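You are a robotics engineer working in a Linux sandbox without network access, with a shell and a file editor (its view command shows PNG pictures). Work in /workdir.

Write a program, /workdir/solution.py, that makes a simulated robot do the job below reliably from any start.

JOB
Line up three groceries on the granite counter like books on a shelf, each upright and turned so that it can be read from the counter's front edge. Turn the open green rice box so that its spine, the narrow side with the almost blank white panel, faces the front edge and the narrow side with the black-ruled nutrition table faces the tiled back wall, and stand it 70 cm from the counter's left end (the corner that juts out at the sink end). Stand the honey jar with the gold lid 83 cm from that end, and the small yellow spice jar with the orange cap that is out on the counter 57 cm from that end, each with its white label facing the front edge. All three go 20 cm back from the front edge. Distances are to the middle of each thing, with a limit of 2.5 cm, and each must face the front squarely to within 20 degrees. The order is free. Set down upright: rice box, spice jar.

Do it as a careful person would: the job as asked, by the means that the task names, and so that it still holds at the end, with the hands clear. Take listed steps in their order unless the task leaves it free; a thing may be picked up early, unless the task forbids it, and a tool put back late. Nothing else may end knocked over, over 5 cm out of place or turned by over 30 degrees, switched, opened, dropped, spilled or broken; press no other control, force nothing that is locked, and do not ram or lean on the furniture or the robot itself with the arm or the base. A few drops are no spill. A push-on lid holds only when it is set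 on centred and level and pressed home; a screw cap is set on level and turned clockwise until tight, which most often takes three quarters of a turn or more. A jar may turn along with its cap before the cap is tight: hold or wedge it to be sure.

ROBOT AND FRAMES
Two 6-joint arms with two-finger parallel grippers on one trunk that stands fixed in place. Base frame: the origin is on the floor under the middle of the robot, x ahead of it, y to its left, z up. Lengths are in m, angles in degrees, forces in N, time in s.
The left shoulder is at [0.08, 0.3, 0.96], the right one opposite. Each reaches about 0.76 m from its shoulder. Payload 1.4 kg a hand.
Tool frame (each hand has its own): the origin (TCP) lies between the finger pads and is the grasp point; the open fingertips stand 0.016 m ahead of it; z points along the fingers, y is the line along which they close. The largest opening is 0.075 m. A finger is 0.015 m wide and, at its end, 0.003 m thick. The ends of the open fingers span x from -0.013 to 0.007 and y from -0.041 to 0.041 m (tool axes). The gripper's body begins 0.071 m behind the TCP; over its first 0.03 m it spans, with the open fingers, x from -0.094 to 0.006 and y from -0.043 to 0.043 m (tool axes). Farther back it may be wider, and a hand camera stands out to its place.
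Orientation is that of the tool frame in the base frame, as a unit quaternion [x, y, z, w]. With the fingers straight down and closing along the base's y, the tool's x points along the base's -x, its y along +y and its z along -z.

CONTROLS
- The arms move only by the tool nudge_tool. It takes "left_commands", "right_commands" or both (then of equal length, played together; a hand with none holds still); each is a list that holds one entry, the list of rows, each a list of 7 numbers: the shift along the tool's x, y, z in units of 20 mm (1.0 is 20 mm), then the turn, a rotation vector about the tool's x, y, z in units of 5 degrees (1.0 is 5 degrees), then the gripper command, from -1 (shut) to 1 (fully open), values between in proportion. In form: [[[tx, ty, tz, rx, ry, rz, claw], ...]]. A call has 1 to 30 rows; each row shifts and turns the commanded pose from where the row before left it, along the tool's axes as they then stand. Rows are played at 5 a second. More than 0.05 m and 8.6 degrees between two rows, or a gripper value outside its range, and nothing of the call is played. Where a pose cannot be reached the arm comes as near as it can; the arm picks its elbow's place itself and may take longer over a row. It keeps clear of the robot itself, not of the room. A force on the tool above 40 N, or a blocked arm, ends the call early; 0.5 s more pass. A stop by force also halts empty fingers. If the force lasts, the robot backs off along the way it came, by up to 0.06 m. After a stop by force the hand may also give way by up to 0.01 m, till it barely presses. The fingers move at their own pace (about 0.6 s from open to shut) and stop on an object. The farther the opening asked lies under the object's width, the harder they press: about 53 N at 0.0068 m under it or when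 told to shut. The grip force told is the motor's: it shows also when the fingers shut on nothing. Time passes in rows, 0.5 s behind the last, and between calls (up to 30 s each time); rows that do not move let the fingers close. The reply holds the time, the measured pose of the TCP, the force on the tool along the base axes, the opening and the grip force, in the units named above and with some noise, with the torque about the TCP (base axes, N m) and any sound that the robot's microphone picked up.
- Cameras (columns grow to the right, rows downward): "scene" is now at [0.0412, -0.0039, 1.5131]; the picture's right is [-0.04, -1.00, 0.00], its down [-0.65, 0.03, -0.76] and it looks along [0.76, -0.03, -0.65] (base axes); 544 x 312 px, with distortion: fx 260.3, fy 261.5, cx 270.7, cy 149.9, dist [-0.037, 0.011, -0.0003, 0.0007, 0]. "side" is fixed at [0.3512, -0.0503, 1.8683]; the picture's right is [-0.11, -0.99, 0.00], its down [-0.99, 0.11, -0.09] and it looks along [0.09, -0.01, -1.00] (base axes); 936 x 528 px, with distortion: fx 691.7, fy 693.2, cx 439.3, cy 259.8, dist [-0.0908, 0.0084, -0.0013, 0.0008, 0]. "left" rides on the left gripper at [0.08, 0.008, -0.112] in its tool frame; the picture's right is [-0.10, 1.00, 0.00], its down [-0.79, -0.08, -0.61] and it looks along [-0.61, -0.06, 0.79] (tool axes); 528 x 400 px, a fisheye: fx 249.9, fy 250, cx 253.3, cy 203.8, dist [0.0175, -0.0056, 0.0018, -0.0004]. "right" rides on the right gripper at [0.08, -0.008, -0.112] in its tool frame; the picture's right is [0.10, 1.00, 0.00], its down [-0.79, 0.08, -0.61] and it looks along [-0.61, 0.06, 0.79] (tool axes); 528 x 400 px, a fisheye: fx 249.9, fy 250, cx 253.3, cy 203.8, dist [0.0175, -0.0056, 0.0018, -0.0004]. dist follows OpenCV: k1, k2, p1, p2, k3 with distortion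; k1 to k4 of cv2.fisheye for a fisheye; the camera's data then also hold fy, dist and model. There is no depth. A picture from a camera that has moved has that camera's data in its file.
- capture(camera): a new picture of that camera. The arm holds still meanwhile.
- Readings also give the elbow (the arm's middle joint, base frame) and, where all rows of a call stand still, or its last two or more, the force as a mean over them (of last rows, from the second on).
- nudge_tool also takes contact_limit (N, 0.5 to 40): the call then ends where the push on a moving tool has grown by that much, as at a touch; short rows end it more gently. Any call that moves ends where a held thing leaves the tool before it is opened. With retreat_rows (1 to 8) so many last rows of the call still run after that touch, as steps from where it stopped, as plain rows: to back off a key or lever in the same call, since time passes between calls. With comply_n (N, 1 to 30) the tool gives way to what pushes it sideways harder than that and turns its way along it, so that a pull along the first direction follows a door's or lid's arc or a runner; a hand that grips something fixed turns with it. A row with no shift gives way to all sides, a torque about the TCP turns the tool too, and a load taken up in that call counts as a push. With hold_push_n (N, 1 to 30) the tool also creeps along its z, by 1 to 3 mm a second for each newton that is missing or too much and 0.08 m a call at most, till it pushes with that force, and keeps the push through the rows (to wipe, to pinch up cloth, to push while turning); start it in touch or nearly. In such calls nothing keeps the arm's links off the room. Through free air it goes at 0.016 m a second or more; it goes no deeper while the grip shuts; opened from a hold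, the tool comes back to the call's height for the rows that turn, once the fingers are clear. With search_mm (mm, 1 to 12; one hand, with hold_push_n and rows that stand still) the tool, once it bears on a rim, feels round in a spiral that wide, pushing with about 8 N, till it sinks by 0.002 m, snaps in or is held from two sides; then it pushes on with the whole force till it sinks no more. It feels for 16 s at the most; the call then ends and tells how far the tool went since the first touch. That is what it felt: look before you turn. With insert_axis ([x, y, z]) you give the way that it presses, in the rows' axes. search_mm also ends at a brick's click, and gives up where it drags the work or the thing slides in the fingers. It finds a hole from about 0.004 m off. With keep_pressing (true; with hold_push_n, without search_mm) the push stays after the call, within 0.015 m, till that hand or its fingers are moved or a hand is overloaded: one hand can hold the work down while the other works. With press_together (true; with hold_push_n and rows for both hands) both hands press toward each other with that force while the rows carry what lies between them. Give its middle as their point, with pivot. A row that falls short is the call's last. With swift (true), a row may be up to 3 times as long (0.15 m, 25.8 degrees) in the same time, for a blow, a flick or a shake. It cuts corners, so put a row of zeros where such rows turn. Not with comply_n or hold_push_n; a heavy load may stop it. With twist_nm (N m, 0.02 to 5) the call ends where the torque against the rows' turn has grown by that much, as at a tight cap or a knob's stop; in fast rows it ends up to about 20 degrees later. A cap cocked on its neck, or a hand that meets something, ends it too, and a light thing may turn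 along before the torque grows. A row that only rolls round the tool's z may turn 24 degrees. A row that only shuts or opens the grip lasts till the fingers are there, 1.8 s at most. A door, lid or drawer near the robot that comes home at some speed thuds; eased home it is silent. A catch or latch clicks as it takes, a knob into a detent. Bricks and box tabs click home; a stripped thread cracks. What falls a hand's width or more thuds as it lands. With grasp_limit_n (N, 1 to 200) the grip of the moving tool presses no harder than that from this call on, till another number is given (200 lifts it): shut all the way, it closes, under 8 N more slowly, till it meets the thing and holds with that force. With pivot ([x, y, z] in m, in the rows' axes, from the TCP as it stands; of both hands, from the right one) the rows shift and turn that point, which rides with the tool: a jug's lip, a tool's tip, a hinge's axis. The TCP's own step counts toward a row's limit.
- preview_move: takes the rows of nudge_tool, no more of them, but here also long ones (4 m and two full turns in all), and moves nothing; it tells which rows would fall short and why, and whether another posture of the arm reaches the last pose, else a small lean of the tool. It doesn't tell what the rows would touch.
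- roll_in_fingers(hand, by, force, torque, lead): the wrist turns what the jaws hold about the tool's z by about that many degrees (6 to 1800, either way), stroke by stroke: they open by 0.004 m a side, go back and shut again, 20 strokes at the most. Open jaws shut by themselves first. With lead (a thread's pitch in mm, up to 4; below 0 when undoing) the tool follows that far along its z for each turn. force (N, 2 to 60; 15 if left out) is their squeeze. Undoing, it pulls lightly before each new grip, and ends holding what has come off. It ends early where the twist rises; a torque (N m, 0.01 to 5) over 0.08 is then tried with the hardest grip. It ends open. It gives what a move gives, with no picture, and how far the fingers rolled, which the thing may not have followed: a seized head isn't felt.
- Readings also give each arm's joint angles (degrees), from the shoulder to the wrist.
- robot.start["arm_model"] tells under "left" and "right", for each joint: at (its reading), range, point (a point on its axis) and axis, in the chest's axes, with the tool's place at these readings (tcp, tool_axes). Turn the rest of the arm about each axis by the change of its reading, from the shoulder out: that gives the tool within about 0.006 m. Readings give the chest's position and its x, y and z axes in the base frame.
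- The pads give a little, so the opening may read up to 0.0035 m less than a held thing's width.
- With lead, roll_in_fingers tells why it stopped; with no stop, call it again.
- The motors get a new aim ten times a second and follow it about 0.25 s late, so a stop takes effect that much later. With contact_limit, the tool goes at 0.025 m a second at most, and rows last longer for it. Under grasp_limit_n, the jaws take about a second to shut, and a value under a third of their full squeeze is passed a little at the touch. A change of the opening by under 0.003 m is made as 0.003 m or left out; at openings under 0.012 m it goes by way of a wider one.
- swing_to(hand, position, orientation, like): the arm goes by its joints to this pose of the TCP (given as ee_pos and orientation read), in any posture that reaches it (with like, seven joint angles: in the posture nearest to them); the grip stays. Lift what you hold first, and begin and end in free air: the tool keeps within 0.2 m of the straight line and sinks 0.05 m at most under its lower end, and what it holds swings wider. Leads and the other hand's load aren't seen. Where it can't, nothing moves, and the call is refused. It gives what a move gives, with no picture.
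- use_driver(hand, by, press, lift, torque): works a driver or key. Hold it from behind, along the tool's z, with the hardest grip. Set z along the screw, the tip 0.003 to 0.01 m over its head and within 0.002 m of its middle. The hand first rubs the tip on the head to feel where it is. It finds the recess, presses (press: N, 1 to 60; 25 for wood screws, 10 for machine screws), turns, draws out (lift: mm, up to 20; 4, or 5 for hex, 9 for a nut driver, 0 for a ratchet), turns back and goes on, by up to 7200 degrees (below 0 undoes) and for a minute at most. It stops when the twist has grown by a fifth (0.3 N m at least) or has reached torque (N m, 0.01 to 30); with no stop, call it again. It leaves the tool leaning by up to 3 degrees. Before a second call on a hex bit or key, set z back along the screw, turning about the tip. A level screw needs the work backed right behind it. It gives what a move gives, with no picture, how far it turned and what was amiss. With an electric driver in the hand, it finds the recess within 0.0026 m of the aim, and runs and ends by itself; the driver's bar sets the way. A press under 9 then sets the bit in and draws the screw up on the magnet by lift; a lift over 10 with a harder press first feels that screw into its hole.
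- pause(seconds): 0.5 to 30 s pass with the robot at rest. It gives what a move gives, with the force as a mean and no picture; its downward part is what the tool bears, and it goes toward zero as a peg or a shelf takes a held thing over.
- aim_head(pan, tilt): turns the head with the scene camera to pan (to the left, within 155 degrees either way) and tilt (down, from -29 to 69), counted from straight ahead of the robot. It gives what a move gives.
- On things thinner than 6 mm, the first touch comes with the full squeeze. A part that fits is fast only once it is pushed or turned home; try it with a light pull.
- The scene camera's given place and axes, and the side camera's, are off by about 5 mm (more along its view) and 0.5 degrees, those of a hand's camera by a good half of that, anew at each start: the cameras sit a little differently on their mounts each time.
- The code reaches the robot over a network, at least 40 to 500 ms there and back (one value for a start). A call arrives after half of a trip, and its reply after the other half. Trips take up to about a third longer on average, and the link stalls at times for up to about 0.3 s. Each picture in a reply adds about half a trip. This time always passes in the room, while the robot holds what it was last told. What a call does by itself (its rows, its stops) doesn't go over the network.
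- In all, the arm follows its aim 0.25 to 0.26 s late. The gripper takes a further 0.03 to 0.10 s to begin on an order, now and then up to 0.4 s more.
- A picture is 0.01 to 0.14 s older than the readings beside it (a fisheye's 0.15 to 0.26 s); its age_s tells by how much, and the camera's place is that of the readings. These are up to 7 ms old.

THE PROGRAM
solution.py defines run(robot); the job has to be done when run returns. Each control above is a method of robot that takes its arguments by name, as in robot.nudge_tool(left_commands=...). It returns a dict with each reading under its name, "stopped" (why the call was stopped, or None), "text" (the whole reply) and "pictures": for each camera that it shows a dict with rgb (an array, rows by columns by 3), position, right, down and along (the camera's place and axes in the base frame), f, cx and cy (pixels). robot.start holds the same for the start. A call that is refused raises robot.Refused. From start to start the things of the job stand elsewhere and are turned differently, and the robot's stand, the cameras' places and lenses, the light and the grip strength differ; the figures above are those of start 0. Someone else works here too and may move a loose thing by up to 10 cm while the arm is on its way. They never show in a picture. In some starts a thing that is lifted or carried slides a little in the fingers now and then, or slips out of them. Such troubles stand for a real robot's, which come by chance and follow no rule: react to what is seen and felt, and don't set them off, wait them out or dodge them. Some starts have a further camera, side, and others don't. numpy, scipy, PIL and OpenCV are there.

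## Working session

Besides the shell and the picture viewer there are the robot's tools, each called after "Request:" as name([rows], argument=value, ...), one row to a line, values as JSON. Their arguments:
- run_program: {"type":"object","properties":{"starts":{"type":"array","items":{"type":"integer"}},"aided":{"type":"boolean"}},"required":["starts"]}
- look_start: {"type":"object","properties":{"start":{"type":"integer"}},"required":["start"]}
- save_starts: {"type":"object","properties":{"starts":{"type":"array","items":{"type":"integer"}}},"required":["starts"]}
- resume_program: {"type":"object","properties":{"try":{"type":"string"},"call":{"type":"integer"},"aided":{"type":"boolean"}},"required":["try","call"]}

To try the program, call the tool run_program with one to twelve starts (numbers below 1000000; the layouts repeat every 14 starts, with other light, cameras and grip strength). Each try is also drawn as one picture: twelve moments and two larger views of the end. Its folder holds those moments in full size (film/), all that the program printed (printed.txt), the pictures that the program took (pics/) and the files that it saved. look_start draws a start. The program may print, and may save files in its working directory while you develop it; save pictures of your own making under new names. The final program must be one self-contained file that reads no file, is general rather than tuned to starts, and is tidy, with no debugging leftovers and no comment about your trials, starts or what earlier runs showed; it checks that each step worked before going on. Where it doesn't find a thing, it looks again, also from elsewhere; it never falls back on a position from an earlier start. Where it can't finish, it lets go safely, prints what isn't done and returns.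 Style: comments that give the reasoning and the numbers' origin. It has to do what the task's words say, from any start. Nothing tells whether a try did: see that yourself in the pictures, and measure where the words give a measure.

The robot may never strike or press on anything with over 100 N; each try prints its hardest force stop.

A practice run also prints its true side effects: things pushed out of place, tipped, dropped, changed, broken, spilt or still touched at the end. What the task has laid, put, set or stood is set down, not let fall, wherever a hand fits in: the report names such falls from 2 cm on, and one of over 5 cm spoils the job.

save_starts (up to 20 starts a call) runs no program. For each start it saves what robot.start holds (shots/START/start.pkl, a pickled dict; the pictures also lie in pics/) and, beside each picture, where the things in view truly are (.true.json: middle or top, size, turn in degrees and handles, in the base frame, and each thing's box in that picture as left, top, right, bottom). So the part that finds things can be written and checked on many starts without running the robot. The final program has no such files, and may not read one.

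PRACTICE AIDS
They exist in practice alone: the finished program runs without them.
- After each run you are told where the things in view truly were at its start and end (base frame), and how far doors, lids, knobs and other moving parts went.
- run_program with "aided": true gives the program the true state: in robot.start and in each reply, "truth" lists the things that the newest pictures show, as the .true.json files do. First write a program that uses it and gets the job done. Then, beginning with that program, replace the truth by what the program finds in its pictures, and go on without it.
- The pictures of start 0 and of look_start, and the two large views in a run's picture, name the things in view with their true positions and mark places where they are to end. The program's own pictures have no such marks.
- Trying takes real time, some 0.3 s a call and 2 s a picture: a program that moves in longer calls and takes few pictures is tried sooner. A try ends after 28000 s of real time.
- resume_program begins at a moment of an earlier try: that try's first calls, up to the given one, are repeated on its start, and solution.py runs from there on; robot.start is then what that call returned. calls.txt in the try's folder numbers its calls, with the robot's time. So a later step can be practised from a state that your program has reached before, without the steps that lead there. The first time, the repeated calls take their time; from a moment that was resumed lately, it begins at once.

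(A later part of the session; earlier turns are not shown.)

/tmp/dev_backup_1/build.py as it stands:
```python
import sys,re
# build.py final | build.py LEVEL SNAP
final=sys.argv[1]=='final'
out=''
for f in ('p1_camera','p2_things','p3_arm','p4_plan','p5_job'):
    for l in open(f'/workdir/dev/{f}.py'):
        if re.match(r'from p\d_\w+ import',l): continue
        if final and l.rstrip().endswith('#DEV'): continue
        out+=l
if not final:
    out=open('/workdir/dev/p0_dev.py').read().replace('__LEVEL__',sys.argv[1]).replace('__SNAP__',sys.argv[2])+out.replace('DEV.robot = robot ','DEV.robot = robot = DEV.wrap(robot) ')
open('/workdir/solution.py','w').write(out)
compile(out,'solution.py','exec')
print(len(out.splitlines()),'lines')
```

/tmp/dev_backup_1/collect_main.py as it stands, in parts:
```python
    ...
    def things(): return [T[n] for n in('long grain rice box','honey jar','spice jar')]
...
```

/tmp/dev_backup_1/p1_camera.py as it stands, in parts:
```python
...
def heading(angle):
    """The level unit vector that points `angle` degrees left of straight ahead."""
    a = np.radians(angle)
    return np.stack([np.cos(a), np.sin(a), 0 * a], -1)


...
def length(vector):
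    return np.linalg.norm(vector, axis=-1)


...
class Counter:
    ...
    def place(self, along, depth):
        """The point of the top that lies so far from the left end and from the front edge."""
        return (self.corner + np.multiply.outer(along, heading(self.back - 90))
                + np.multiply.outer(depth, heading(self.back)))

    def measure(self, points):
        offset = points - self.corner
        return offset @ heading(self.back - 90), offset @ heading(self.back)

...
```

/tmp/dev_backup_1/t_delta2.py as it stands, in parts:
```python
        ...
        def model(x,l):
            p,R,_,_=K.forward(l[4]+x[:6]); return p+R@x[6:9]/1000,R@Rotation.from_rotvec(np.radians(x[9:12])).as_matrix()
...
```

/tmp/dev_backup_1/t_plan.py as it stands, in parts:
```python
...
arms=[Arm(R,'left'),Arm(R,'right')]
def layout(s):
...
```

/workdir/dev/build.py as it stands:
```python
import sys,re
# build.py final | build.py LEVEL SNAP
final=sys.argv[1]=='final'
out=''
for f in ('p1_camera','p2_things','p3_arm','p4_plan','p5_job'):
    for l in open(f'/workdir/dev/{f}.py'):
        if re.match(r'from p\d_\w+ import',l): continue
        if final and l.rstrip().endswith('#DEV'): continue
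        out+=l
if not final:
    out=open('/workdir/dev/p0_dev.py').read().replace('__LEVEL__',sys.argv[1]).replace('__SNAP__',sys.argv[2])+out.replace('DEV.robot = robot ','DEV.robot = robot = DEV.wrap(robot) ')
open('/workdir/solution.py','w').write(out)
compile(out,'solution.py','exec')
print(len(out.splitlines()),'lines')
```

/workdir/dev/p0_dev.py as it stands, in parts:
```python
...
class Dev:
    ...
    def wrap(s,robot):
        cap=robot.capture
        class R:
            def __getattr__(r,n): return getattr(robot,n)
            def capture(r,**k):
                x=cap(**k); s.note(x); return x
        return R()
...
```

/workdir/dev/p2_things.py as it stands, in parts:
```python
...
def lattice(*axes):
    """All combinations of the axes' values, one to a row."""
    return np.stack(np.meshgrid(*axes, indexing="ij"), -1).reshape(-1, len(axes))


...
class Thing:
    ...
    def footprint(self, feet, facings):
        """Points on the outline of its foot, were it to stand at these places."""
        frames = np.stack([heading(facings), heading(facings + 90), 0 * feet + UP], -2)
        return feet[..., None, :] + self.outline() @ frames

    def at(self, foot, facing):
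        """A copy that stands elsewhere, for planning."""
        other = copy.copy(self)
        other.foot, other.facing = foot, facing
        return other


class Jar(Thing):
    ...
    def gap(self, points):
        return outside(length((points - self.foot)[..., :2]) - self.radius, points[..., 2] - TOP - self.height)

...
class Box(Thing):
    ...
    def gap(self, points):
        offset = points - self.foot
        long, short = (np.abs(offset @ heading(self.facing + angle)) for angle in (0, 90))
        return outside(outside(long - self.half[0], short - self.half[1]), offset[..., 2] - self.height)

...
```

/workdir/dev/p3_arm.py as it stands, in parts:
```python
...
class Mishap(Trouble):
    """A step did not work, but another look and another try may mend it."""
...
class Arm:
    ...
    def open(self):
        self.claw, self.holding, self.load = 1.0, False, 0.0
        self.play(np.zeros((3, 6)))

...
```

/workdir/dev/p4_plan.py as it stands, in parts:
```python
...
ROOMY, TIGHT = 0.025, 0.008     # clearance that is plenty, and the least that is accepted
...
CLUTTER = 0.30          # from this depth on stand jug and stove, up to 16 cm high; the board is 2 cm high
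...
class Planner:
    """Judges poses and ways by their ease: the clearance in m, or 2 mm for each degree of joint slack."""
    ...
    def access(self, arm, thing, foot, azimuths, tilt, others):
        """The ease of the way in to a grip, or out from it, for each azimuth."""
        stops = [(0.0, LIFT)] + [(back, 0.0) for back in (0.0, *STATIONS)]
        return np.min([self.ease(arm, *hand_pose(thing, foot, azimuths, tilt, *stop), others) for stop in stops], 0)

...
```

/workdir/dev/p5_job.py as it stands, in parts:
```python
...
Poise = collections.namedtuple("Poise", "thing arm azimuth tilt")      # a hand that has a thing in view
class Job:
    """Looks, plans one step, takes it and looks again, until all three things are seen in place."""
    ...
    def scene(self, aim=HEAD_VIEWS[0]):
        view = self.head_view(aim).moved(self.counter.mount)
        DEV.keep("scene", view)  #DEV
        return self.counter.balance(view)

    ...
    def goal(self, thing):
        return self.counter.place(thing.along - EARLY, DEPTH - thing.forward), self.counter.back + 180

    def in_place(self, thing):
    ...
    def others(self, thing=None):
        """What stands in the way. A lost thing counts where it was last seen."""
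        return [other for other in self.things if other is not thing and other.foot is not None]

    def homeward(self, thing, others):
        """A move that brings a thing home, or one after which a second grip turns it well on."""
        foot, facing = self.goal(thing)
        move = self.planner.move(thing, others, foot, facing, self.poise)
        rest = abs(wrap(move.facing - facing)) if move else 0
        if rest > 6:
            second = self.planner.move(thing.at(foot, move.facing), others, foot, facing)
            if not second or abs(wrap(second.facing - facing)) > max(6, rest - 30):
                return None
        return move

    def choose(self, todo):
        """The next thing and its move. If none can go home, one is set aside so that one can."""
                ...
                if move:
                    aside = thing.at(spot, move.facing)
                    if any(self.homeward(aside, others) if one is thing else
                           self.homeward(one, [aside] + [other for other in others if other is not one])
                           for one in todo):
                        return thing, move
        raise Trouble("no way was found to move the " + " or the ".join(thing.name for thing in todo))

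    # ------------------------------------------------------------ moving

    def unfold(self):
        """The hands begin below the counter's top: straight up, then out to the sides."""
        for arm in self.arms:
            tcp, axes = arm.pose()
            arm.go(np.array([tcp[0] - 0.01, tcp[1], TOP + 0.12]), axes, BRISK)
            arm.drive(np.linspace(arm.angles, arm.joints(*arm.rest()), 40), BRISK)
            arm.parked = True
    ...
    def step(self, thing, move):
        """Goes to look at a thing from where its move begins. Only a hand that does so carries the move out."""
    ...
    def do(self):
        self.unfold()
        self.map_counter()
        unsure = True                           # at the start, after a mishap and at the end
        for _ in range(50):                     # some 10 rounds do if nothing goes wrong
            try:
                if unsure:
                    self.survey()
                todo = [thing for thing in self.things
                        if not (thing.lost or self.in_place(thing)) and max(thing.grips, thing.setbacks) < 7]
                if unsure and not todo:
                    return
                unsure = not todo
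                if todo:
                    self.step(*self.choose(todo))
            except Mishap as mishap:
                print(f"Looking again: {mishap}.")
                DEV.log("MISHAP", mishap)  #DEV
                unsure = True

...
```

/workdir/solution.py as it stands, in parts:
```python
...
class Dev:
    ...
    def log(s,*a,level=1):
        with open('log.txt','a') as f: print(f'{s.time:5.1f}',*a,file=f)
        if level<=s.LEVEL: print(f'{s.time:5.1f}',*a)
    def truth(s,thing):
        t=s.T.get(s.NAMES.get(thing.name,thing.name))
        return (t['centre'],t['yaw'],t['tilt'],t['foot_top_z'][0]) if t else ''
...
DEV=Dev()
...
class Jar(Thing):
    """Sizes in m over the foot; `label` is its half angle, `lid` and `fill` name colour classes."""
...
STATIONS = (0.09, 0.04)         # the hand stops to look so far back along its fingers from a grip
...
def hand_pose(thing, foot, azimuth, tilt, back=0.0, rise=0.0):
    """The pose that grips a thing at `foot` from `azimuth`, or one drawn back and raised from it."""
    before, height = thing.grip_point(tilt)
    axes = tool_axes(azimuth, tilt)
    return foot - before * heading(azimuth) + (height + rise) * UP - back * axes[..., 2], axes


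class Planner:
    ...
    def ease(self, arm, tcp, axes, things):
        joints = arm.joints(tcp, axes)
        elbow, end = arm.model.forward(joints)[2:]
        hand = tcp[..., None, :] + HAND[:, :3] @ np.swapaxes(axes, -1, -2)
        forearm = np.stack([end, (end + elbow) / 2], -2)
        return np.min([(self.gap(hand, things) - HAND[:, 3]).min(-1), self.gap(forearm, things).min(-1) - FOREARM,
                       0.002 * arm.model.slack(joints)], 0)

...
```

```bash
cd /workdir; sed -n '1,/honey jar right az/p' runs/012_start43/log.txt | grep -v "glimpse\|sight" | cut -c1-170
```

```text
 12.3 corner [0.351 0.645 0.9  ] 0.04865747530167646
 12.3 rice box left az -90 -> 0 tilt 62 to [ 0.545 -0.048] 180 via [ 0.467 -0.042  0.5  ]
 27.5   transit 13 ease 0.024 0.064
 40.0   located (146, 167) shift [ 2.421  0.624 -1.188] change [ 2.421  0.624 -1.188] twist [-0.006  0.932 -0.079]
 40.0   inspect rice box [ 0.469 -0.036 90.   ] 0.68 err 0.8 0.3 0 ruling 0.0031272385
 40.0 rice box left az -90 -> 0 tilt 62 to [ 0.545 -0.048] 180 via [ 0.467 -0.042  0.5  ]
 42.1    reach [-0.304  0.531  1.167] [ 0.057 -0.224 -0.159] dq [-0.03  -0.065 -0.223  0.433  0.003 -0.405] trim [0. 0. 0. 0. 0. 0.]
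 43.2   located (146, 152) shift [ 3.436  1.555 -3.561] change [ 1.015  0.93  -2.373] twist [ 0.376  1.007 -0.278]
 43.2   inspect rice box [ 0.469 -0.036 90.   ] 0.64 err 0.8 -0.2 0 ruling 0.0033172702
 45.0    reach [ 0.881  0.683 -0.839] [-0.141 -0.174  0.25 ] dq [-0.11  -0.223  0.678 -0.855  0.05   0.229] trim [0. 0. 0. 0. 0. 0.]
 48.2   shut 0.0473 16.7 [-1.681 -1.483 -3.861]
 51.8   lifted [ 2.019 -2.783 13.239] 0.0474
 53.4   down 33.7 [-1.1 -1.7 10.5] 0.0473
 56.0   press 30.9 [-0.2  0.6 -2.8] 0.0473
 61.1 MISHAP the rice box slides in the fingers
 61.1   transit 13 ease 0.04 0.065
 69.5 rice box left az -90 -> 0 tilt 62 to [ 0.545 -0.048] 180 via [ 0.468 -0.041  0.5  ]
 69.5   transit 13 ease 0.024 0.066
 82.8   located (150, 156) shift [ 3.429  1.126 -0.873] change [-0.007 -0.429  2.687] twist [ 0.05   1.014 -0.267]
 82.8   inspect rice box [   0.472   -0.034 -270.1  ] 0.68 err 1.8 1.3 1 ruling 0.002435634
 82.8 rice box left az -90 -> 0 tilt 62 to [ 0.545 -0.048] 180 via [ 0.468 -0.041  0.5  ]
 84.9    reach [0.768 0.834 0.552] [ 0.186 -0.097  0.276] dq [-0.053 -0.064 -0.101  0.048  0.297  0.115] trim [0. 0. 0. 0. 0. 0.]
 86.0   located (145, 154) shift [ 3.223  1.686 -2.708] change [-0.207  0.56  -1.834] twist [ 0.401  0.924 -0.289]
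 86.0   inspect rice box [ 0.471 -0.035 89.9  ] 0.65 err 1.3 0.3 1 ruling 0.0034960906
 87.8    reach [ 0.113  0.256 -1.092] [-0.054  0.159  0.106] dq [-0.053 -0.012  0.3   -0.321 -0.058  0.192] trim [0. 0. 0. 0. 0. 0.]
 91.0   shut 0.0474 16.8 [-1.613 -1.056 -3.608]
 94.3      (moved long grain rice box [0.001 0.001 0.022] 0.0 z0 0.922 tilt 0 )
 94.3   lifted [0.387 0.844 0.192] 0.0473
 95.3    reach [-0.387  0.956  0.108] [-0.167  0.105 -0.143] dq [-0.156 -0.08   0.151  0.084 -0.344 -0.17 ] trim [0. 0. 0. 0. 0. 0.]
 99.1      (moved long grain rice box [-0.003 -0.002 -0.015] 45.0 z0 0.902 tilt 3 )
102.7      (moved long grain rice box [ 0.077 -0.007  0.01 ] 44.0 z0 0.914 tilt 3 )
103.8   located (111, 111) shift [  8.479   1.77  -11.384] change [ 5.256  0.084 -8.676] twist [ 3.487  1.746 -1.22 ]
103.8   carried [ 2.854 -0.72  -8.684] 0.0473 ([0.547, -0.043, 1.001], -2.0, 3, 0.914)
105.4      (moved long grain rice box [-0.003 -0.003 -0.004] 2.0 z0 0.911 tilt 1 )
105.4    reach [ 0.046  2.32  11.384] [-0.529 -1.166  0.083] dq [-0.053 -1.166  0.226 -0.525  0.355 -0.451] trim [0. 0. 0. 0. 0. 0.]
107.0    reach [-0.954 -0.18  10.284] [-0.884 -1.062  0.013] dq [ 0.148 -1.006  0.16  -0.545  0.264 -0.033] trim [-0.  -0.6  0.1 -0.3  0.2 -0.2]
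108.4      (moved long grain rice box [0.001 0.    0.009] -1.0 z0 0.921 tilt 0 )
108.4    reach [0.046 1.12  2.084] [-0.064  0.003  0.25 ] dq [-0.063 -0.038 -0.446  0.574  0.115  0.203] trim [ 0.  -1.1  0.2 -0.5  0.3 -0.2]
109.8      (moved long grain rice box [-0.001  0.    -0.009] 0.0 z0 0.913 tilt 1 )
109.8   down 9.8 [0.1 0.7 1.9] 0.0473
111.0      (moved long grain rice box [-0.001  0.    -0.01 ] 0.0 z0 0.902 tilt 1 )
111.0   down -1.0 [-1.1   -0.3   -0.984] 0.0473
115.3      (moved long grain rice box [-0.001  0.    -0.003] 0.0 z0 0.9 tilt 1 )
115.3   press -7.0 [-1.4  0.7 -6. ] 0.0473
116.3   press -7.9 [-0.3 -0.3 -0.9] 0.0473
122.7   located (271, 275) shift [ 9.005  1.761 -9.657] change [ 0.526 -0.009  1.727] twist [ 3.675  1.251 -0.901]
122.7   inspect rice box [   0.543   -0.045 -180.751] 0.65 err 1.4 -1.0 0 ruling 0.003708667
122.7 honey jar right az -64 -> 60 tilt 50 to [ 0.552 -0.178] 180 via [ 0.512 -0.293  0.5  ]
```

```bash
cd /workdir/dev; cat t_plan.py
```

```text
import pickle,sys,glob,time,json
sys.path.insert(0,'dev')
import builtins
class D:
    def note(s,*a,**k): pass
    def log(s,*a,**k): pass
builtins.DEV=D()
from p4_plan import *
np.set_printoptions(precision=3,suppress=True,linewidth=200)
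class R: start=pickle.load(open('/workdir/shots/0/start.pkl','rb'))
arms=[Arm(R,'left'),Arm(R,'right')]
def layout(s):
    f=sorted(glob.glob(f'/workdir/shots/{s}/pics/*scene*.true.json')+glob.glob(f'/workdir/shots/{s}/*scene*.true.json'))
    T=json.load(open(f[0])); T=T if isinstance(T,list) else T['things']; d={t['name']:t for t in T}
    st=d['counter front strip']['top']
    C=Counter.__new__(Counter); C.corner=np.array([st[0]-.13,st[1]+.995,TOP]); C.back=0.
    th=groceries()
    for t,n in zip(th,('long grain rice box','honey jar','spice jar')):
        t.foot=np.r_[d[n]['centre'][:2],TOP]; t.facing=d[n]['yaw']+(180 if 'box' in n else -90)
    return C,th
if __name__=='__main__':
  for s in range(14):
    C,th=layout(s); P=Planner(C,arms); print(s)
    for t in th:
        for k in range(4):
            o=[x for x in th if x is not t]; t0=time.time()
            m=P.move(t,o,C.place(t.along-.007,.2-t.forward),180.)
            if not m: print('  ',t.name,'NONE'); break
            e0=P.access(m.arm,t,t.foot,np.array([t.facing+m.side]),m.tilt,o)[0]; e1=P.access(m.arm,t,m.foot,np.array([m.facing+m.side]),m.tilt,o)[0]
            print('  ',t.name,m.arm.side,'az',round(wrap(t.facing+m.side)),'->',round(wrap(m.facing+m.side)),'tilt',m.tilt,'rest',wrap(m.facing-180),'via',m.via-np.r_[((t.foot+m.foot)/2)[:2],0],'ease',e0.round(3),e1.round(3),round(time.time()-t0,2))
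            t.foot,t.facing=m.foot,m.facing
            if abs(wrap(m.facing-180))<6: break
```

```bash
cd /workdir/dev; cat > t_plan2.py <<'E'
import sys,time
from t_plan import *
from p5_job import *
import p5_job
seed0,n=int(sys.argv[1]),int(sys.argv[2])
def push(job,t,rng):
    for _ in range(200):
        a=rng.uniform(0,360); f=t.foot+heading(a)*rng.uniform(.04,.1); fc=t.facing+rng.uniform(-1,1)*float(sys.argv[3])
        fp=t.footprint(f,fc); d=job.counter.measure(fp)[1]
        if d.min()>.01 and d.max()<.268 and all(o.gap(fp).min()>.012 for o in job.others(t)):
            t.foot,t.facing=f,fc; return
bad=0;G=[]
for seed in range(seed0,seed0+n):
    rng=np.random.default_rng(seed); s=seed%14
    job=Job(R); job.counter,job.things=layout(s); job.planner=Planner(job.counter,job.arms)
    for t in job.things: t.lost=False; t.read=True
    when=rng.integers(0,3); k=0; hist=[]; t0=time.time()
    try:
        while k<12:
            todo=[t for t in job.things if not job.in_place(t)]
            if not todo: break
            t,m=job.choose(todo)
            if k==when:
                push(job,t if rng.random()<.7 else job.things[rng.integers(3)],rng); when=-1
                state=[(np.round(job.counter.measure(x.foot),3).tolist(),round(wrap(x.facing))) for x in job.things]; continue
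            hist.append((t.name[0],m.arm.side[0])); t.foot,t.facing=m.foot,m.facing; t.grips+=1; k+=1
        G.append(k)
        if k>5: print(seed,s,'LONG',state,hist,round(time.time()-t0))
    except Trouble as e:
        bad+=1; print(seed,s,'FAIL',e,state,hist,round(time.time()-t0),flush=True)
print('bad',bad,'of',n,np.bincount(G))
E
(OMP_NUM_THREADS=1 timeout 560 python3 t_plan2.py 0 100 0 > /tmp/a.txt 2>&1 & OMP_NUM_THREADS=1 timeout 560 python3 t_plan2.py 100 100 25 > /tmp/b.txt 2>&1; wait); cat /tmp/a.txt /tmp/b.txt
```

```text
27 13 FAIL no way was found to move the rice box or the spice jar [([0.636, 0.196], 90), ([1.037, 0.209], 67), ([0.406, 0.202], 79)] [('h', 'r')] 5
35 7 FAIL no way was found to move the rice box or the honey jar [([0.735, 0.24], 90), ([0.944, 0.197], 134), ([0.428, 0.19], -146)] [('s', 'l')] 10
37 9 FAIL no way was found to move the rice box or the spice jar [([0.657, 0.167], 90), ([0.968, 0.161], -102), ([0.423, 0.186], 127)] [('h', 'r')] 4
42 0 FAIL no way was found to move the rice box or the honey jar [([0.739, 0.237], 90), ([0.853, 0.163], 107), ([0.417, 0.171], -86)] [('s', 'l')] 9
54 12 LONG [([0.676, 0.174], 90), ([0.894, 0.178], 83), ([0.431, 0.161], 174)] [('h', 'r'), ('s', 'l'), ('s', 'l'), ('r', 'l'), ('r', 'l'), ('s', 'l')] 2
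77 7 FAIL no way was found to move the rice box [([0.637, 0.153], 90), ([0.944, 0.197], 134), ([0.428, 0.19], -146)] [('h', 'r'), ('h', 'r'), ('r', 'r'), ('h', 'r'), ('s', 'l')] 7
81 11 FAIL no way was found to move the rice box or the honey jar [([0.858, 0.21], 90), ([1.035, 0.192], 98), ([0.425, 0.166], 133)] [('s', 'l')] 3
bad 6 of 100 [ 0  0  0 54 39  0  1]
113 1 FAIL no way was found to move the rice box [([0.621, 0.165], 88), ([1.054, 0.2], 56), ([0.434, 0.179], -82)] [('h', 'r'), ('h', 'r'), ('r', 'r'), ('h', 'r'), ('s', 'l')] 9
123 11 FAIL no way was found to move the rice box [([0.768, 0.154], 74), ([1.035, 0.192], 98), ([0.425, 0.166], 133)] [('s', 'l'), ('r', 'r'), ('h', 'r')] 6
147 7 LONG [([0.697, 0.151], 90), ([0.944, 0.197], 134), ([0.482, 0.141], -132)] [('h', 'r'), ('s', 'l'), ('s', 'l'), ('r', 'l'), ('r', 'l'), ('s', 'l')] 3
176 8 FAIL no way was found to move the rice box [([0.681, 0.094], 74), ([0.893, 0.199], 150), ([0.414, 0.222], -35)] [('h', 'r'), ('s', 'l')] 5
186 4 FAIL no way was found to move the rice box or the honey jar [([0.827, 0.216], 96), ([1.038, 0.199], 143), ([0.43, 0.194], 135)] [('s', 'l')] 3
190 8 FAIL no way was found to move the rice box or the honey jar [([0.755, 0.23], 94), ([0.893, 0.199], 150), ([0.414, 0.222], -35)] [('s', 'l')] 10
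196 0 FAIL no way was found to move the rice box [([0.722, 0.197], 83), ([0.853, 0.163], 107), ([0.417, 0.171], -86)] [('h', 'r'), ('s', 'l')] 3
bad 6 of 100 [ 0  0  0 61 24  8  1]
```

```bash
cd /workdir/dev; cat > t_map.py <<'E'
from t_plan import *
import sys
for s in (0,3,10,2):
    C,th=layout(s); P=Planner(C,arms); b=th[0]
    print('layout',s,'corner',C.corner[:2],' rows depth .06...25, cols along .52...90; L/R/B = arm that can take the box facing 90, lower case only with extra tilts')
    for depth in np.arange(.05,.25,.03):
        row=''
        for along in np.arange(.52,.92,.02):
            f=C.place(along,depth); P.free=max(CLUTTER,depth+.07)
            def ok(a,tilts): return any((P.access(a,b,f,90+b.sides,t,[])>=TIGHT).any() for t in tilts)
            l,r=(ok(a,b.tilts) for a in arms); l2,r2=(ok(a,(1,10,20,28)) for a in arms)
            row+=('B' if l and r else 'L' if l else 'R' if r else '.')+('b' if l2 and r2 else 'l' if l2 else 'r' if r2 else '.')+' '
        print(f'{depth:.2f}',row)
print(arms[0].model.limits)
E
python3 t_map.py
```

```text
layout 0 corner [0.35  0.645]  rows depth .06...25, cols along .52...90; L/R/B = arm that can take the box facing 90, lower case only with extra tilts
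0.05 R. R. R. B. B. B. B. B. B. B. B. L. L. L. L. L. L. L. L. L. 
0.08 R. R. R. B. B. B. B. B. B. B. L. L. L. L. L. L. L. L. L. L. 
0.11 R. R. R. R. B. B. B. B. B. B. L. L. L. L. L. L. L. L. L. L. 
0.14 R. R. R. R. B. B. B. B. B. L. L. L. L. L. L. L. L. L. .. .. 
0.17 R. R. R. R. R. B. B. B. L. L. L. L. L. L. L. L. .. .. .. .. 
0.20 R. R. R. R. R. R. .. L. L. L. L. L. L. .. .. .. .. .. .. .. 
0.23 .. .. .. .. .. .. .. .. .. .. .. .. .. .. .. .. .. .. .. .. 
layout 3 corner [0.35  0.745]  rows depth .06...25, cols along .52...90; L/R/B = arm that can take the box facing 90, lower case only with extra tilts
0.05 R. R. R. R. R. R. R. R. B. B. B. B. B. B. B. B. L. L. L. L. 
0.08 R. R. R. R. R. R. R. R. B. B. B. B. B. B. B. L. L. L. L. L. 
0.11 R. R. R. R. R. R. R. R. R. B. B. B. B. B. B. L. L. L. L. L. 
0.14 R. R. R. R. R. R. R. R. R. B. B. B. B. B. L. L. L. L. L. L. 
0.17 .. .. .. R. R. R. R. R. R. R. B. B. B. L. L. L. L. L. L. L. 
0.20 .. .. .. .. .. R. R. R. R. R. R. .. L. L. L. L. L. L. .. .. 
0.23 .. .. .. .. .. .. .. .. .. .. .. .. .. .. .. .. .. .. .. .. 
layout 10 corner [0.35  0.595]  rows depth .06...25, cols along .52...90; L/R/B = arm that can take the box facing 90, lower case only with extra tilts
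0.05 B. B. B. B. B. B. B. B. L. L. L. L. L. L. L. L. L. L. L. L. 
0.08 R. B. B. B. B. B. B. B. L. L. L. L. L. L. L. L. L. L. L. .. 
0.11 R. B. B. B. B. B. B. L. L. L. L. L. L. L. L. L. L. .. .. .. 
0.14 R. R. B. B. B. B. B. L. L. L. L. L. L. L. L. L. .. .. .. .. 
0.17 R. R. R. B. B. B. L. L. L. L. L. L. L. .. .. .. .. .. .. .. 
0.20 R. R. R. R. .. L. L. L. L. L. L. .. .. .. .. .. .. .. .. .. 
0.23 .. .. .. .. .. .. .. .. .. .. .. .. .. .. .. .. .. .. .. .. 
layout 2 corner [0.3   0.695]  rows depth .06...25, cols along .52...90; L/R/B = arm that can take the box facing 90, lower case only with extra tilts
0.05 R. R. R. R. R. B. B. B. B. B. B. B. B. L. L. L. L. L. L. L. 
0.08 R. R. R. R. R. B. B. B. B. B. B. B. B. L. L. L. L. L. L. L. 
0.11 R. R. R. R. R. B. B. B. B. B. B. B. B. L. L. L. L. L. L. L. 
0.14 R. R. R. R. R. R. B. B. B. B. B. B. B. L. L. L. L. L. L. L. 
0.17 R. R. R. R. R. R. B. B. B. B. B. B. L. L. L. L. L. L. L. L. 
0.20 R. R. R. R. R. R. R. B. B. B. B. B. L. L. L. L. L. L. L. L. 
0.23 .. .. .. .. .. .. .. .. .. .. .. .. .. .. .. .. .. .. .. .. 
[[-148.     173.   ]
 [ -88.     118.   ]
 [  27.764  175.   ]
 [ -88.      88.   ]
 [  10.     170.   ]
 [-118.     118.   ]]
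```

```bash
cd /workdir/dev; cat > t_map.py <<'E'
from t_plan import *
import sys
for s in (0,3,10):
    C,th=layout(s); P=Planner(C,arms); b=th[0]
    print('layout',s,'least skew (tens of deg) ; cols along .52...90')
    for depth in (.14,.17,.20,.22,.24):
        row=''
        for along in np.arange(.52,.92,.02):
            f=C.place(along,depth); P.free=max(CLUTTER,depth+.07)
            def ok(k): return any((P.access(a,b,f,90+np.r_[b.sides+k,b.sides-k],t,[])>=TIGHT).any() for t in b.tilts for a in arms)
            row+=next((str(k//5) for k in (0,5,10,15,20,25,30) if ok(k)),'.')+' '
        print(f'{depth:.2f}',row)
E
python3 t_map.py
cat > t_dbg.py <<'E'
import sys
sys.argv=['',0,0,0]
exec(open('t_plan2.py').read().split('bad=0')[0])
for seed,rot in ((77,0),(113,25),(123,25),(176,25),(196,25),(54,0)):
    sys.argv[3]=rot
    rng=np.random.default_rng(seed); s=seed%14
    job=Job(R); job.counter,job.things=layout(s); job.planner=Planner(job.counter,job.arms)
    for t in job.things: t.lost=False; t.read=True
    when=rng.integers(0,3); k=0
    print('seed',seed)
    try:
        while k<12:
            todo=[t for t in job.things if not job.in_place(t)]
            if not todo: break
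            t,m=job.choose(todo)
            if k==when:
                push(job,t if rng.random()<.7 else job.things[rng.integers(3)],rng); when=-1; print('  push',[(np.round(job.counter.measure(x.foot),3).tolist(),round(wrap(x.facing))) for x in job.things]); continue
            t.foot,t.facing=m.foot,m.facing; t.grips+=1; k+=1
            print('  ',t.name,m.arm.side,m.tilt,np.round(job.counter.measure(t.foot),3),round(wrap(t.facing)))
    except Trouble as e: print('  FAIL')
E
python3 t_dbg.py
```

```text
layout 0 least skew (tens of deg) ; cols along .52...90
0.14 0 0 0 0 0 0 0 0 0 0 0 0 0 0 0 0 0 0 1 2 
0.17 0 0 0 0 0 0 0 0 0 0 0 0 0 0 0 0 1 2 3 5 
0.20 0 0 0 0 0 0 1 0 0 0 0 0 0 1 1 2 3 4 5 5 
0.22 2 1 1 0 0 0 1 0 0 0 0 1 1 2 3 4 4 5 5 5 
0.24 3 2 2 1 1 1 1 1 1 1 2 2 3 3 4 4 4 5 5 6 
layout 3 least skew (tens of deg) ; cols along .52...90
0.14 0 0 0 0 0 0 0 0 0 0 0 0 0 0 0 0 0 0 0 0 
0.17 3 1 1 0 0 0 0 0 0 0 0 0 0 0 0 0 0 0 0 0 
0.20 5 4 3 2 1 0 0 0 0 0 0 1 0 0 0 0 0 0 1 1 
0.22 5 4 4 3 2 2 1 1 0 0 0 1 0 0 0 0 1 1 2 3 
0.24 5 4 4 4 3 3 2 2 1 1 1 1 1 1 1 2 2 3 3 4 
layout 10 least skew (tens of deg) ; cols along .52...90
0.14 0 0 0 0 0 0 0 0 0 0 0 0 0 0 0 0 2 3 6 . 
0.17 0 0 0 0 0 0 0 0 0 0 0 0 0 1 1 3 4 6 6 6 
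0.20 0 0 0 0 1 0 0 0 0 0 0 1 2 3 4 5 5 6 6 6 
0.22 0 0 0 0 1 0 0 0 1 1 2 2 3 4 4 5 5 6 6 6 
0.24 2 1 1 1 1 1 1 1 2 2 3 3 4 4 4 5 5 6 6 6 
seed 77
  push [([0.637, 0.153], 90), ([0.944, 0.197], 134), ([0.428, 0.19], -146)]
   honey jar right 50 [0.823 0.2  ] -180
   honey jar right 50 [0.88 0.1 ] -180
   rice box right 62 [0.693 0.193] 40
   honey jar right 50 [0.823 0.2  ] -180
   spice jar left 50 [0.563 0.2  ] -180
  FAIL
seed 113
  push [([0.621, 0.165], 88), ([1.054, 0.2], 56), ([0.434, 0.179], -82)]
   honey jar right 50 [0.823 0.2  ] -180
   honey jar right 50 [0.88 0.1 ] -180
   rice box right 62 [0.693 0.193] 40
   honey jar right 50 [0.823 0.2  ] -180
   spice jar left 50 [0.563 0.2  ] -180
  FAIL
seed 123
  push [([0.768, 0.154], 74), ([1.035, 0.192], 98), ([0.425, 0.166], 133)]
   spice jar left 50 [0.563 0.2  ] -180
   rice box right 62 [0.72 0.18] 74
   honey jar right 58 [0.823 0.2  ] -180
  FAIL
seed 176
  push [([0.681, 0.094], 74), ([0.893, 0.199], 150), ([0.414, 0.222], -35)]
   honey jar right 50 [0.823 0.2  ] -180
   spice jar left 58 [0.563 0.2  ] -175
  FAIL
seed 196
  push [([0.722, 0.197], 83), ([0.853, 0.163], 107), ([0.417, 0.171], -86)]
   honey jar right 58 [0.823 0.2  ] -180
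   spice jar left 50 [0.563 0.2  ] -180
  FAIL
seed 54
  push [([0.676, 0.174], 90), ([0.894, 0.178], 83), ([0.431, 0.161], 174)]
   honey jar right 50 [0.823 0.2  ] -180
   spice jar left 50 [0.563 0.2  ] -180
   spice jar left 50 [0.56 0.1 ] -180
   rice box left 70 [0.693 0.193] 100
   rice box left 62 [0.693 0.193] -180
   spice jar left 50 [0.563 0.2  ] -180
```

```bash
cd /workdir/dev; python3 - <<'E'
s=open('p5_job.py').read()
a=s.index('    def homeward(self'); b=s.index('    # ------------------------------------------------------------ moving')
s=s[:a]+'''    def spots(self, thing):
        """Places on the bare granite where a thing may wait, the nearest first."""
        spots = self.counter.place(*lattice(np.arange(0.38, 1.05, 0.08), [0.1, 0.18]).T)
        return spots[np.argsort(length(spots - thing.foot))]

    def homeward(self, thing, others):
        """The move that brings a thing home, or the first of two that do; None if there is none."""
        foot, facing = self.goal(thing)

        def squares(move):
            return move and abs(wrap(move.facing - facing)) < 6

        stages = itertools.product(self.spots(thing)[:6], (facing, thing.facing))
        for spot, wish in [(foot, facing), *stages]:
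            move = self.planner.move(thing, others, spot, wish, self.poise)
            if move and (spot is foot and squares(move)
                         or squares(self.planner.move(thing.at(spot, move.facing), others, foot, facing))):
                return move
        return None

    def choose(self, thing):
        """The next thing to move, and its move: this one homeward, or another out of its way."""
        others = self.others(thing)
        move = self.homeward(thing, others)
        if move:
            return thing, move
        # One that clears the way by itself is best; else both are in the way, and one makes a start.
        cases = [(other, [one for one in others if one is not other]) for other in others]
        cases += [(other, []) for other in others]
        for other, staying in cases:
            if other.lost or not self.homeward(thing, staying) or self.homeward(thing, staying + [other]):
                continue
            for spot in self.spots(other)[:10]:
                move = self.planner.move(other, self.others(other), spot, other.facing, self.poise)
                if move and self.homeward(thing, staying + [other.at(spot, move.facing)]):
                    return other, move
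        thing.setbacks += 4                     # a second look may help, a third won't
        raise Mishap(f"no way was found to move the {thing.name}")

'''+s[b:]
s=s.replace('''                if todo:
                    self.step(*self.choose(todo))
''','''                if todo:                        # one at a time, the box first: it needs the most room
                    current = current if current in todo else todo[0]
                    self.step(*self.choose(current))
''').replace('''        unsure = True                           # at the start, after a mishap and at the end
''','''        current, unsure = None, True            # unsure at the start, after a mishap and at the end
''')
open('p5_job.py','w').write(s)
s=open('t_plan2.py').read()
s=s.replace("t,m=job.choose(todo)","cur=cur if cur in todo else todo[0]; t,m=job.choose(cur)").replace("k=0; hist","k=0; cur=None; hist")
s=s.replace("t.grips+=1; k+=1","t.grips+=1; k+=1; job.poise=Poise(t,m.arm,m.facing+m.side,m.tilt)")
open('t_plan2.py','w').write(s)
E
(OMP_NUM_THREADS=1 timeout 560 python3 t_plan2.py 0 100 0 > /tmp/a.txt 2>&1 & OMP_NUM_THREADS=1 timeout 560 python3 t_plan2.py 100 100 25 > /tmp/b.txt 2>&1; wait); cat /tmp/a.txt /tmp/b.txt
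```

```text
8 8 LONG [([0.614, 0.156], -180), ([0.823, 0.2], -180), ([0.414, 0.222], -35)] [('r', 'l'), ('h', 'r'), ('r', 'l'), ('s', 'l'), ('s', 'l'), ('r', 'l')] 4
35 7 FAIL no way was found to move the rice box [([0.735, 0.24], 90), ([0.944, 0.197], 134), ([0.428, 0.19], -146)] [] 3
42 0 FAIL no way was found to move the rice box [([0.739, 0.237], 90), ([0.853, 0.163], 107), ([0.417, 0.171], -86)] [] 4
53 11 LONG [([0.609, 0.146], -180), ([0.823, 0.2], -180), ([0.425, 0.166], 133)] [('r', 'l'), ('h', 'r'), ('r', 'l'), ('s', 'l'), ('s', 'l'), ('r', 'l')] 4
81 11 FAIL no way was found to move the rice box [([0.858, 0.21], 90), ([1.035, 0.192], 98), ([0.425, 0.166], 133)] [] 4
bad 3 of 100 [ 0  0  0 54 39  2  2]
186 4 FAIL no way was found to move the rice box [([0.827, 0.216], 96), ([1.038, 0.199], 143), ([0.43, 0.194], 135)] [] 3
190 8 FAIL no way was found to move the rice box [([0.755, 0.23], 94), ([0.893, 0.199], 150), ([0.414, 0.222], -35)] [] 3
bad 2 of 100 [ 0  0  0 61 28  9]
```

```bash
cd /workdir/dev; cat > fault1.py <<'E'

# ---- fault injection: wrong beliefs stand for things that someone has moved
_step, _watch, _glimpse = Job.step, Job.watch, Jar.glimpse
F = dict(blind=False, n={})
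RNG = np.random.default_rng()
def step(self, thing, move):
    n = F['n'][thing.name] = F['n'].get(thing.name, 0) + 1
    F['blind'] = False
    if n == 1:
        F['blind'] = RNG.random() < 0.7
        keep = thing.foot
        for _ in range(30):
            d = heading(RNG.uniform(0, 360)) * RNG.uniform(0.03, 0.1)
            thing.foot = keep + d
            if 0.05 < self.counter.measure(thing.foot)[1] < 0.24:
                m = self.homeward(thing, self.others(thing))
                if m:
                    st = hand_pose(thing, thing.foot, thing.facing + m.side, m.tilt, STATIONS[0])
                    if self.planner.ease(m.arm, *st, [thing.at(keep, thing.facing)]) > 0.012:
                        move = m; DEV.log('FAULT', thing.name, 'belief off by', d, 'blind', F['blind'], level=0); break
            thing.foot = keep
    return _step(self, thing, move)
def watch(self):
    if not F['blind']: _watch(self)
Job.step, Job.watch = step, watch
E
cat > fault2.py <<'E'

# ---- fault injection: the head does not see the things at first
_survey = Job.survey
F = dict(n=0)
def survey(self):
    F['n'] += 1
    _survey(self)
def blind(cls):
    g = cls.glimpse
    def glimpse(self, view, places):
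        if F['n'] == 1 and not view.fisheye: return False
        r = g(self, view, places)
        if view.fisheye: DEV.log('lookout', self.name, self.foot, self.facing, self.lost, DEV.truth(self), level=0)
        return r
    cls.glimpse = glimpse
Job.survey = survey; blind(Jar); blind(Box)
E
python3 build.py 0 0; cat fault2.py >> ../solution.py
```

```text
1397 lines
```

Request:
run_program(starts=[49,52,53], aided=true)

```text
start 49: the program ran to its end; ended at 244 s after 151 calls; force stops 0; side effects: none; picture: runs/013_start49/film.png
truly, at the start (base frame, m): long grain rice box middle [0.501, -0.052, 0.985], turned -90.0 degrees; counter front strip top [0.48, -0.35, 0.9], turned -90.0 degrees; honey jar middle [0.547, -0.299, 0.948], turned -136.0 degrees; spice jar middle [0.54, 0.217, 0.95], turned -56.0 degrees; lid middle [0.547, -0.299, 0.992], turned -136.0 degrees; lid middle [0.54, 0.217, 0.994], turned -56.0 degrees; top left drawer unit drawer middle [0.593, 0.39, 0.78], slid to 0.0 (shut 0.0, open 0.475); kitchen scale tare button middle [0.654, 0.465, 0.919], slid to -0.0 (shut 0.0, open 0.002); second left drawer unit drawer middle [0.593, 0.39, 0.636], slid to 0.0 (shut 0.0, open 0.475); right pan cupboard door middle [0.394, -0.221, 0.511], turned to 0.0 degrees (shut 0.0, open 108.0); water jug middle [0.72, 0.29, 0.972], turned 110.0 degrees; top right drawer unit drawer middle [0.593, -0.6, 0.78], slid to 0.0 (shut 0.0, open 0.475)
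truly, at the end (base frame, m): long grain rice box middle [0.546, -0.05, 0.985], turned 0.0 degrees; counter front strip top [0.48, -0.35, 0.9], turned -90.0 degrees; honey jar middle [0.549, -0.181, 0.948], turned -87.0 degrees; spice jar middle [0.547, 0.08, 0.95], turned -90.0 degrees
truly, parts that move: top left drawer unit drawer slides from 0 (shut) to 475 (open) mm: 0 at the start, 0 to 0 on the way, 0 at the end; kitchen scale tare button slides from 0 (shut) to 2 (open) mm: -0 at the start, -0 to -0 on the way, -0 at the end; second left drawer unit drawer slides from 0 (shut) to 475 (open) mm: 0 at the start, 0 to 0 on the way, 0 at the end; right pan cupboard door turns from 0 (shut) to 108 (open) degrees: 0 at the start, 0 to 0 on the way, 0 at the end; top right drawer unit drawer slides from 0 (shut) to 475 (open) mm: 0 at the start, 0 to 0 on the way, 0 at the end; left stove knob turns from 0 (shut) to 165 (open) degrees: 0 at the start, 0 to 0 on the way, 0 at the end; second right drawer unit drawer slides from 0 (shut) to 475 (open) mm: 0 at the start, 0 to 0 on the way, 0 at the end
Looking again: the counter's left end was not found.
Looking again: the counter's left end was not found.
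 12.4 corner [0.351 0.644 0.9  ] 0.015420511255279441
 68.3 lookout rice box [ 0.499 -0.049  0.9  ] 90.0 False ([0.501, -0.052, 0.985], -90.0, 0, 0.9)
 68.3 lookout honey jar None None True ([0.547, -0.299, 0.948], -136.0, 0, 0.9)
 68.3 lookout spice jar [0.54  0.217 0.9  ] 210.0 False ([0.54, 0.217, 0.95], -56.0, 0, 0.9)
Looking again: the right hand has no free way.
Done: the rice box stands 69.5 cm from the left end and 19.3 cm from the front edge, turned by 0 degrees.
Done: the honey jar stands 82.5 cm from the left end and 19.7 cm from the front edge, turned by 4 degrees.
Done: the spice jar stands 56.5 cm from the left end and 19.6 cm from the front edge, turned by -2 degrees.
241.3 END grips [1, 1, 1]

start 52: the program ran to its end; ended at 339 s after 176 calls; force stops 0; side effects: none; picture: runs/013_start52/film.png
truly, at the start (base frame, m): long grain rice box middle [0.469, -0.14, 0.985], turned -90.0 degrees; counter front strip top [0.48, -0.4, 0.9], turned -90.0 degrees; honey jar middle [0.547, -0.388, 0.948], turned -105.0 degrees; spice jar middle [0.562, 0.179, 0.95], turned 150.0 degrees; lid middle [0.547, -0.388, 0.992], turned -105.0 degrees; lid middle [0.562, 0.179, 0.994], turned 150.0 degrees; top left drawer unit drawer middle [0.593, 0.34, 0.78], slid to 0.0 (shut 0.0, open 0.475); kitchen scale tare button middle [0.654, 0.415, 0.919], slid to -0.0 (shut 0.0, open 0.002); second left drawer unit drawer middle [0.593, 0.34, 0.636], slid to 0.0 (shut 0.0, open 0.475); right pan cupboard door middle [0.394, -0.271, 0.511], turned to 0.0 degrees (shut 0.0, open 108.0); water jug middle [0.72, 0.24, 0.972], turned 110.0 degrees
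truly, at the end (base frame, m): long grain rice box middle [0.535, -0.097, 0.985], turned 0.0 degrees; counter front strip top [0.48, -0.4, 0.9], turned -90.0 degrees; honey jar middle [0.545, -0.225, 0.948], turned -89.0 degrees; spice jar middle [0.547, 0.03, 0.95], turned -90.0 degrees
truly, parts that move: top left drawer unit drawer slides from 0 (shut) to 475 (open) mm: 0 at the start, 0 to 0 on the way, 0 at the end; kitchen scale tare button slides from 0 (shut) to 2 (open) mm: -0 at the start, -0 to -0 on the way, -0 at the end; second left drawer unit drawer slides from 0 (shut) to 475 (open) mm: 0 at the start, 0 to 0 on the way, 0 at the end; right pan cupboard door turns from 0 (shut) to 108 (open) degrees: 0 at the start, 0 to 0 on the way, 0 at the end; left stove knob turns from 0 (shut) to 165 (open) degrees: 0 at the start, 0 to 0 on the way, 0 at the end; top right drawer unit drawer slides from 0 (shut) to 475 (open) mm: 0 at the start, 0 to 0 on the way, 0 at the end; second right drawer unit drawer slides from 0 (shut) to 475 (open) mm: 0 at the start, 0 to 0 on the way, 0 at the end; blender speed dial turns from 0 (shut) to 120 (open) degrees: 0 at the start, 0 to 0 on the way, 0 at the end
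 13.0 corner [0.349 0.597 0.9  ] 0.09805451684269689
Looking again: the left hand has no free way.
Looking again: the rice box slides in the fingers.
Done: the rice box stands 69.3 cm from the left end and 18.5 cm from the front edge, turned by 0 degrees.
Done: the honey jar stands 82.0 cm from the left end and 19.3 cm from the front edge, turned by 1 degrees.
Done: the spice jar stands 56.7 cm from the left end and 19.6 cm from the front edge, turned by -1 degrees.
338.1 END grips [2, 1, 2]

start 53: the program ran to its end; ended at 275 s after 151 calls; force stops 0; side effects: none; picture: runs/013_start53/film.png
truly, at the start (base frame, m): long grain rice box middle [0.495, -0.173, 0.985], turned -90.0 degrees; counter front strip top [0.48, -0.35, 0.9], turned -90.0 degrees; honey jar middle [0.542, -0.39, 0.948], turned -172.0 degrees; spice jar middle [0.516, 0.22, 0.95], turned -137.0 degrees; lid middle [0.516, 0.22, 0.994], turned -137.0 degrees; lid middle [0.542, -0.39, 0.992], turned -172.0 degrees; top left drawer unit drawer middle [0.593, 0.39, 0.78], slid to 0.0 (shut 0.0, open 0.475); right pan cupboard door middle [0.394, -0.221, 0.511], turned to 0.0 degrees (shut 0.0, open 108.0); second left drawer unit drawer middle [0.593, 0.39, 0.636], slid to 0.0 (shut 0.0, open 0.475); top right drawer unit drawer middle [0.593, -0.6, 0.78], slid to 0.0 (shut 0.0, open 0.475); water jug middle [0.72, 0.29, 0.972], turned 110.0 degrees
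truly, at the end (base frame, m): long grain rice box middle [0.543, -0.046, 0.985], turned 0.0 degrees; counter front strip top [0.48, -0.35, 0.9], turned -90.0 degrees; honey jar middle [0.55, -0.182, 0.948], turned -92.0 degrees; spice jar middle [0.543, 0.087, 0.95], turned -88.0 degrees
truly, parts that move: top left drawer unit drawer slides from 0 (shut) to 475 (open) mm: 0 at the start, 0 to 0 on the way, 0 at the end; right pan cupboard door turns from 0 (shut) to 108 (open) degrees: 0 at the start, 0 to 0 on the way, 0 at the end; second left drawer unit drawer slides from 0 (shut) to 475 (open) mm: 0 at the start, 0 to 0 on the way, 0 at the end; top right drawer unit drawer slides from 0 (shut) to 475 (open) mm: 0 at the start, 0 to 0 on the way, 0 at the end; kitchen scale tare button slides from 0 (shut) to 2 (open) mm: -0 at the start, -0 to -0 on the way, -0 at the end; left stove knob turns from 0 (shut) to 165 (open) degrees: 0 at the start, 0 to 0 on the way, 0 at the end; second right drawer unit drawer slides from 0 (shut) to 475 (open) mm: 0 at the start, 0 to 0 on the way, 0 at the end
 12.6 corner [0.35  0.645 0.9  ] 0.05996732434173449
 46.7 lookout rice box None None True ([0.495, -0.173, 0.985], -90.0, 0, 0.9)
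 46.7 lookout honey jar None None True ([0.542, -0.39, 0.948], -172.0, 0, 0.9)
 46.7 lookout spice jar [0.515 0.218 0.9  ] 134.0 False ([0.516, 0.22, 0.95], -137.0, 0, 0.9)
Looking again: the right hand has no free way.
Done: the rice box stands 69.1 cm from the left end and 19.1 cm from the front edge, turned by 2 degrees.
Done: the honey jar stands 82.9 cm from the left end and 19.9 cm from the front edge, turned by -2 degrees.
Done: the spice jar stands 56.0 cm from the left end and 19.2 cm from the front edge, turned by -0 degrees.
274.5 END grips [2, 1, 1]
```

```bash
cd /workdir/dev; ls ../runs/013_start49/pics | head -50 | tr '\n' ' '; cat t_counter.py; python3 - <<'E'
import cv2,glob,numpy as np
fs=sorted(glob.glob('/workdir/runs/013_start49/pics/*scene.png'))[1:7]
ims=[cv2.imread(f) for f in fs]
cv2.imwrite('/tmp/m.png',np.vstack([np.hstack(ims[:3]),np.hstack(ims[3:6])]))
E
```

```text
000_left.json 000_left.png 000_right.json 000_right.png 000_scene.json 000_scene.png 000_side.json 000_side.png 008_scene.json 008_scene.png 010_scene.json 010_scene.png 012_scene.json 012_scene.png 014_scene.json 014_scene.png 016_scene.json 016_scene.png 018_scene.json 018_scene.png 020_scene.json 020_scene.png 022_scene.json 022_scene.png 024_scene.json 024_scene.png 026_scene.json 026_scene.png 028_scene.json 028_scene.png 030_scene.json 030_scene.png 032_scene.json 032_scene.png 034_scene.json 034_scene.png 036_scene.json 036_scene.png 038_scene.json 038_scene.png 040_scene.json 040_scene.png 042_scene.json 042_scene.png 044_scene.json 044_scene.png 046_scene.json 046_scene.png 048_scene.json 048_scene.png import pickle,sys,json,time,glob
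sys.path.insert(0,'dev')
from p1_camera import *
np.set_printoptions(precision=1,suppress=True,linewidth=200)
for f in sorted(glob.glob('runs/00[45]*/data.pkl')):
    P=pickle.load(open(f,'rb')); D=P['data']; s=int(f.split('start')[1].split('/')[0])
    st=D[0]['truth']['counter front strip']['top']; cx,cy=st[0]-.13,st[1]+.995
    vs=[View(d['pic']) for d in D[:6]]
    t=time.time(); C=Counter(vs); t=time.time()-t
    ns=[]
    for d in D:
        v=View(d['pic']); C.inl=0
        d['view']=v.moved(C.mount) if d['cam']=='scene' else C.locate(v)
        if d['cam']!='scene': ns.append(C.inl if d['view'] else -C.inl)
        d['raw']=v; del d['pic']
    print(s,'corner err',(C.corner[:2]-[cx,cy])*1000,'back',round(C.back,2),'mount',C.mount[:3]*1000,np.degrees(C.mount[3:]),round(t,1),ns)
    pickle.dump((C,D,P['start']),open(f'dev/loc{s}.pkl','wb'))
```

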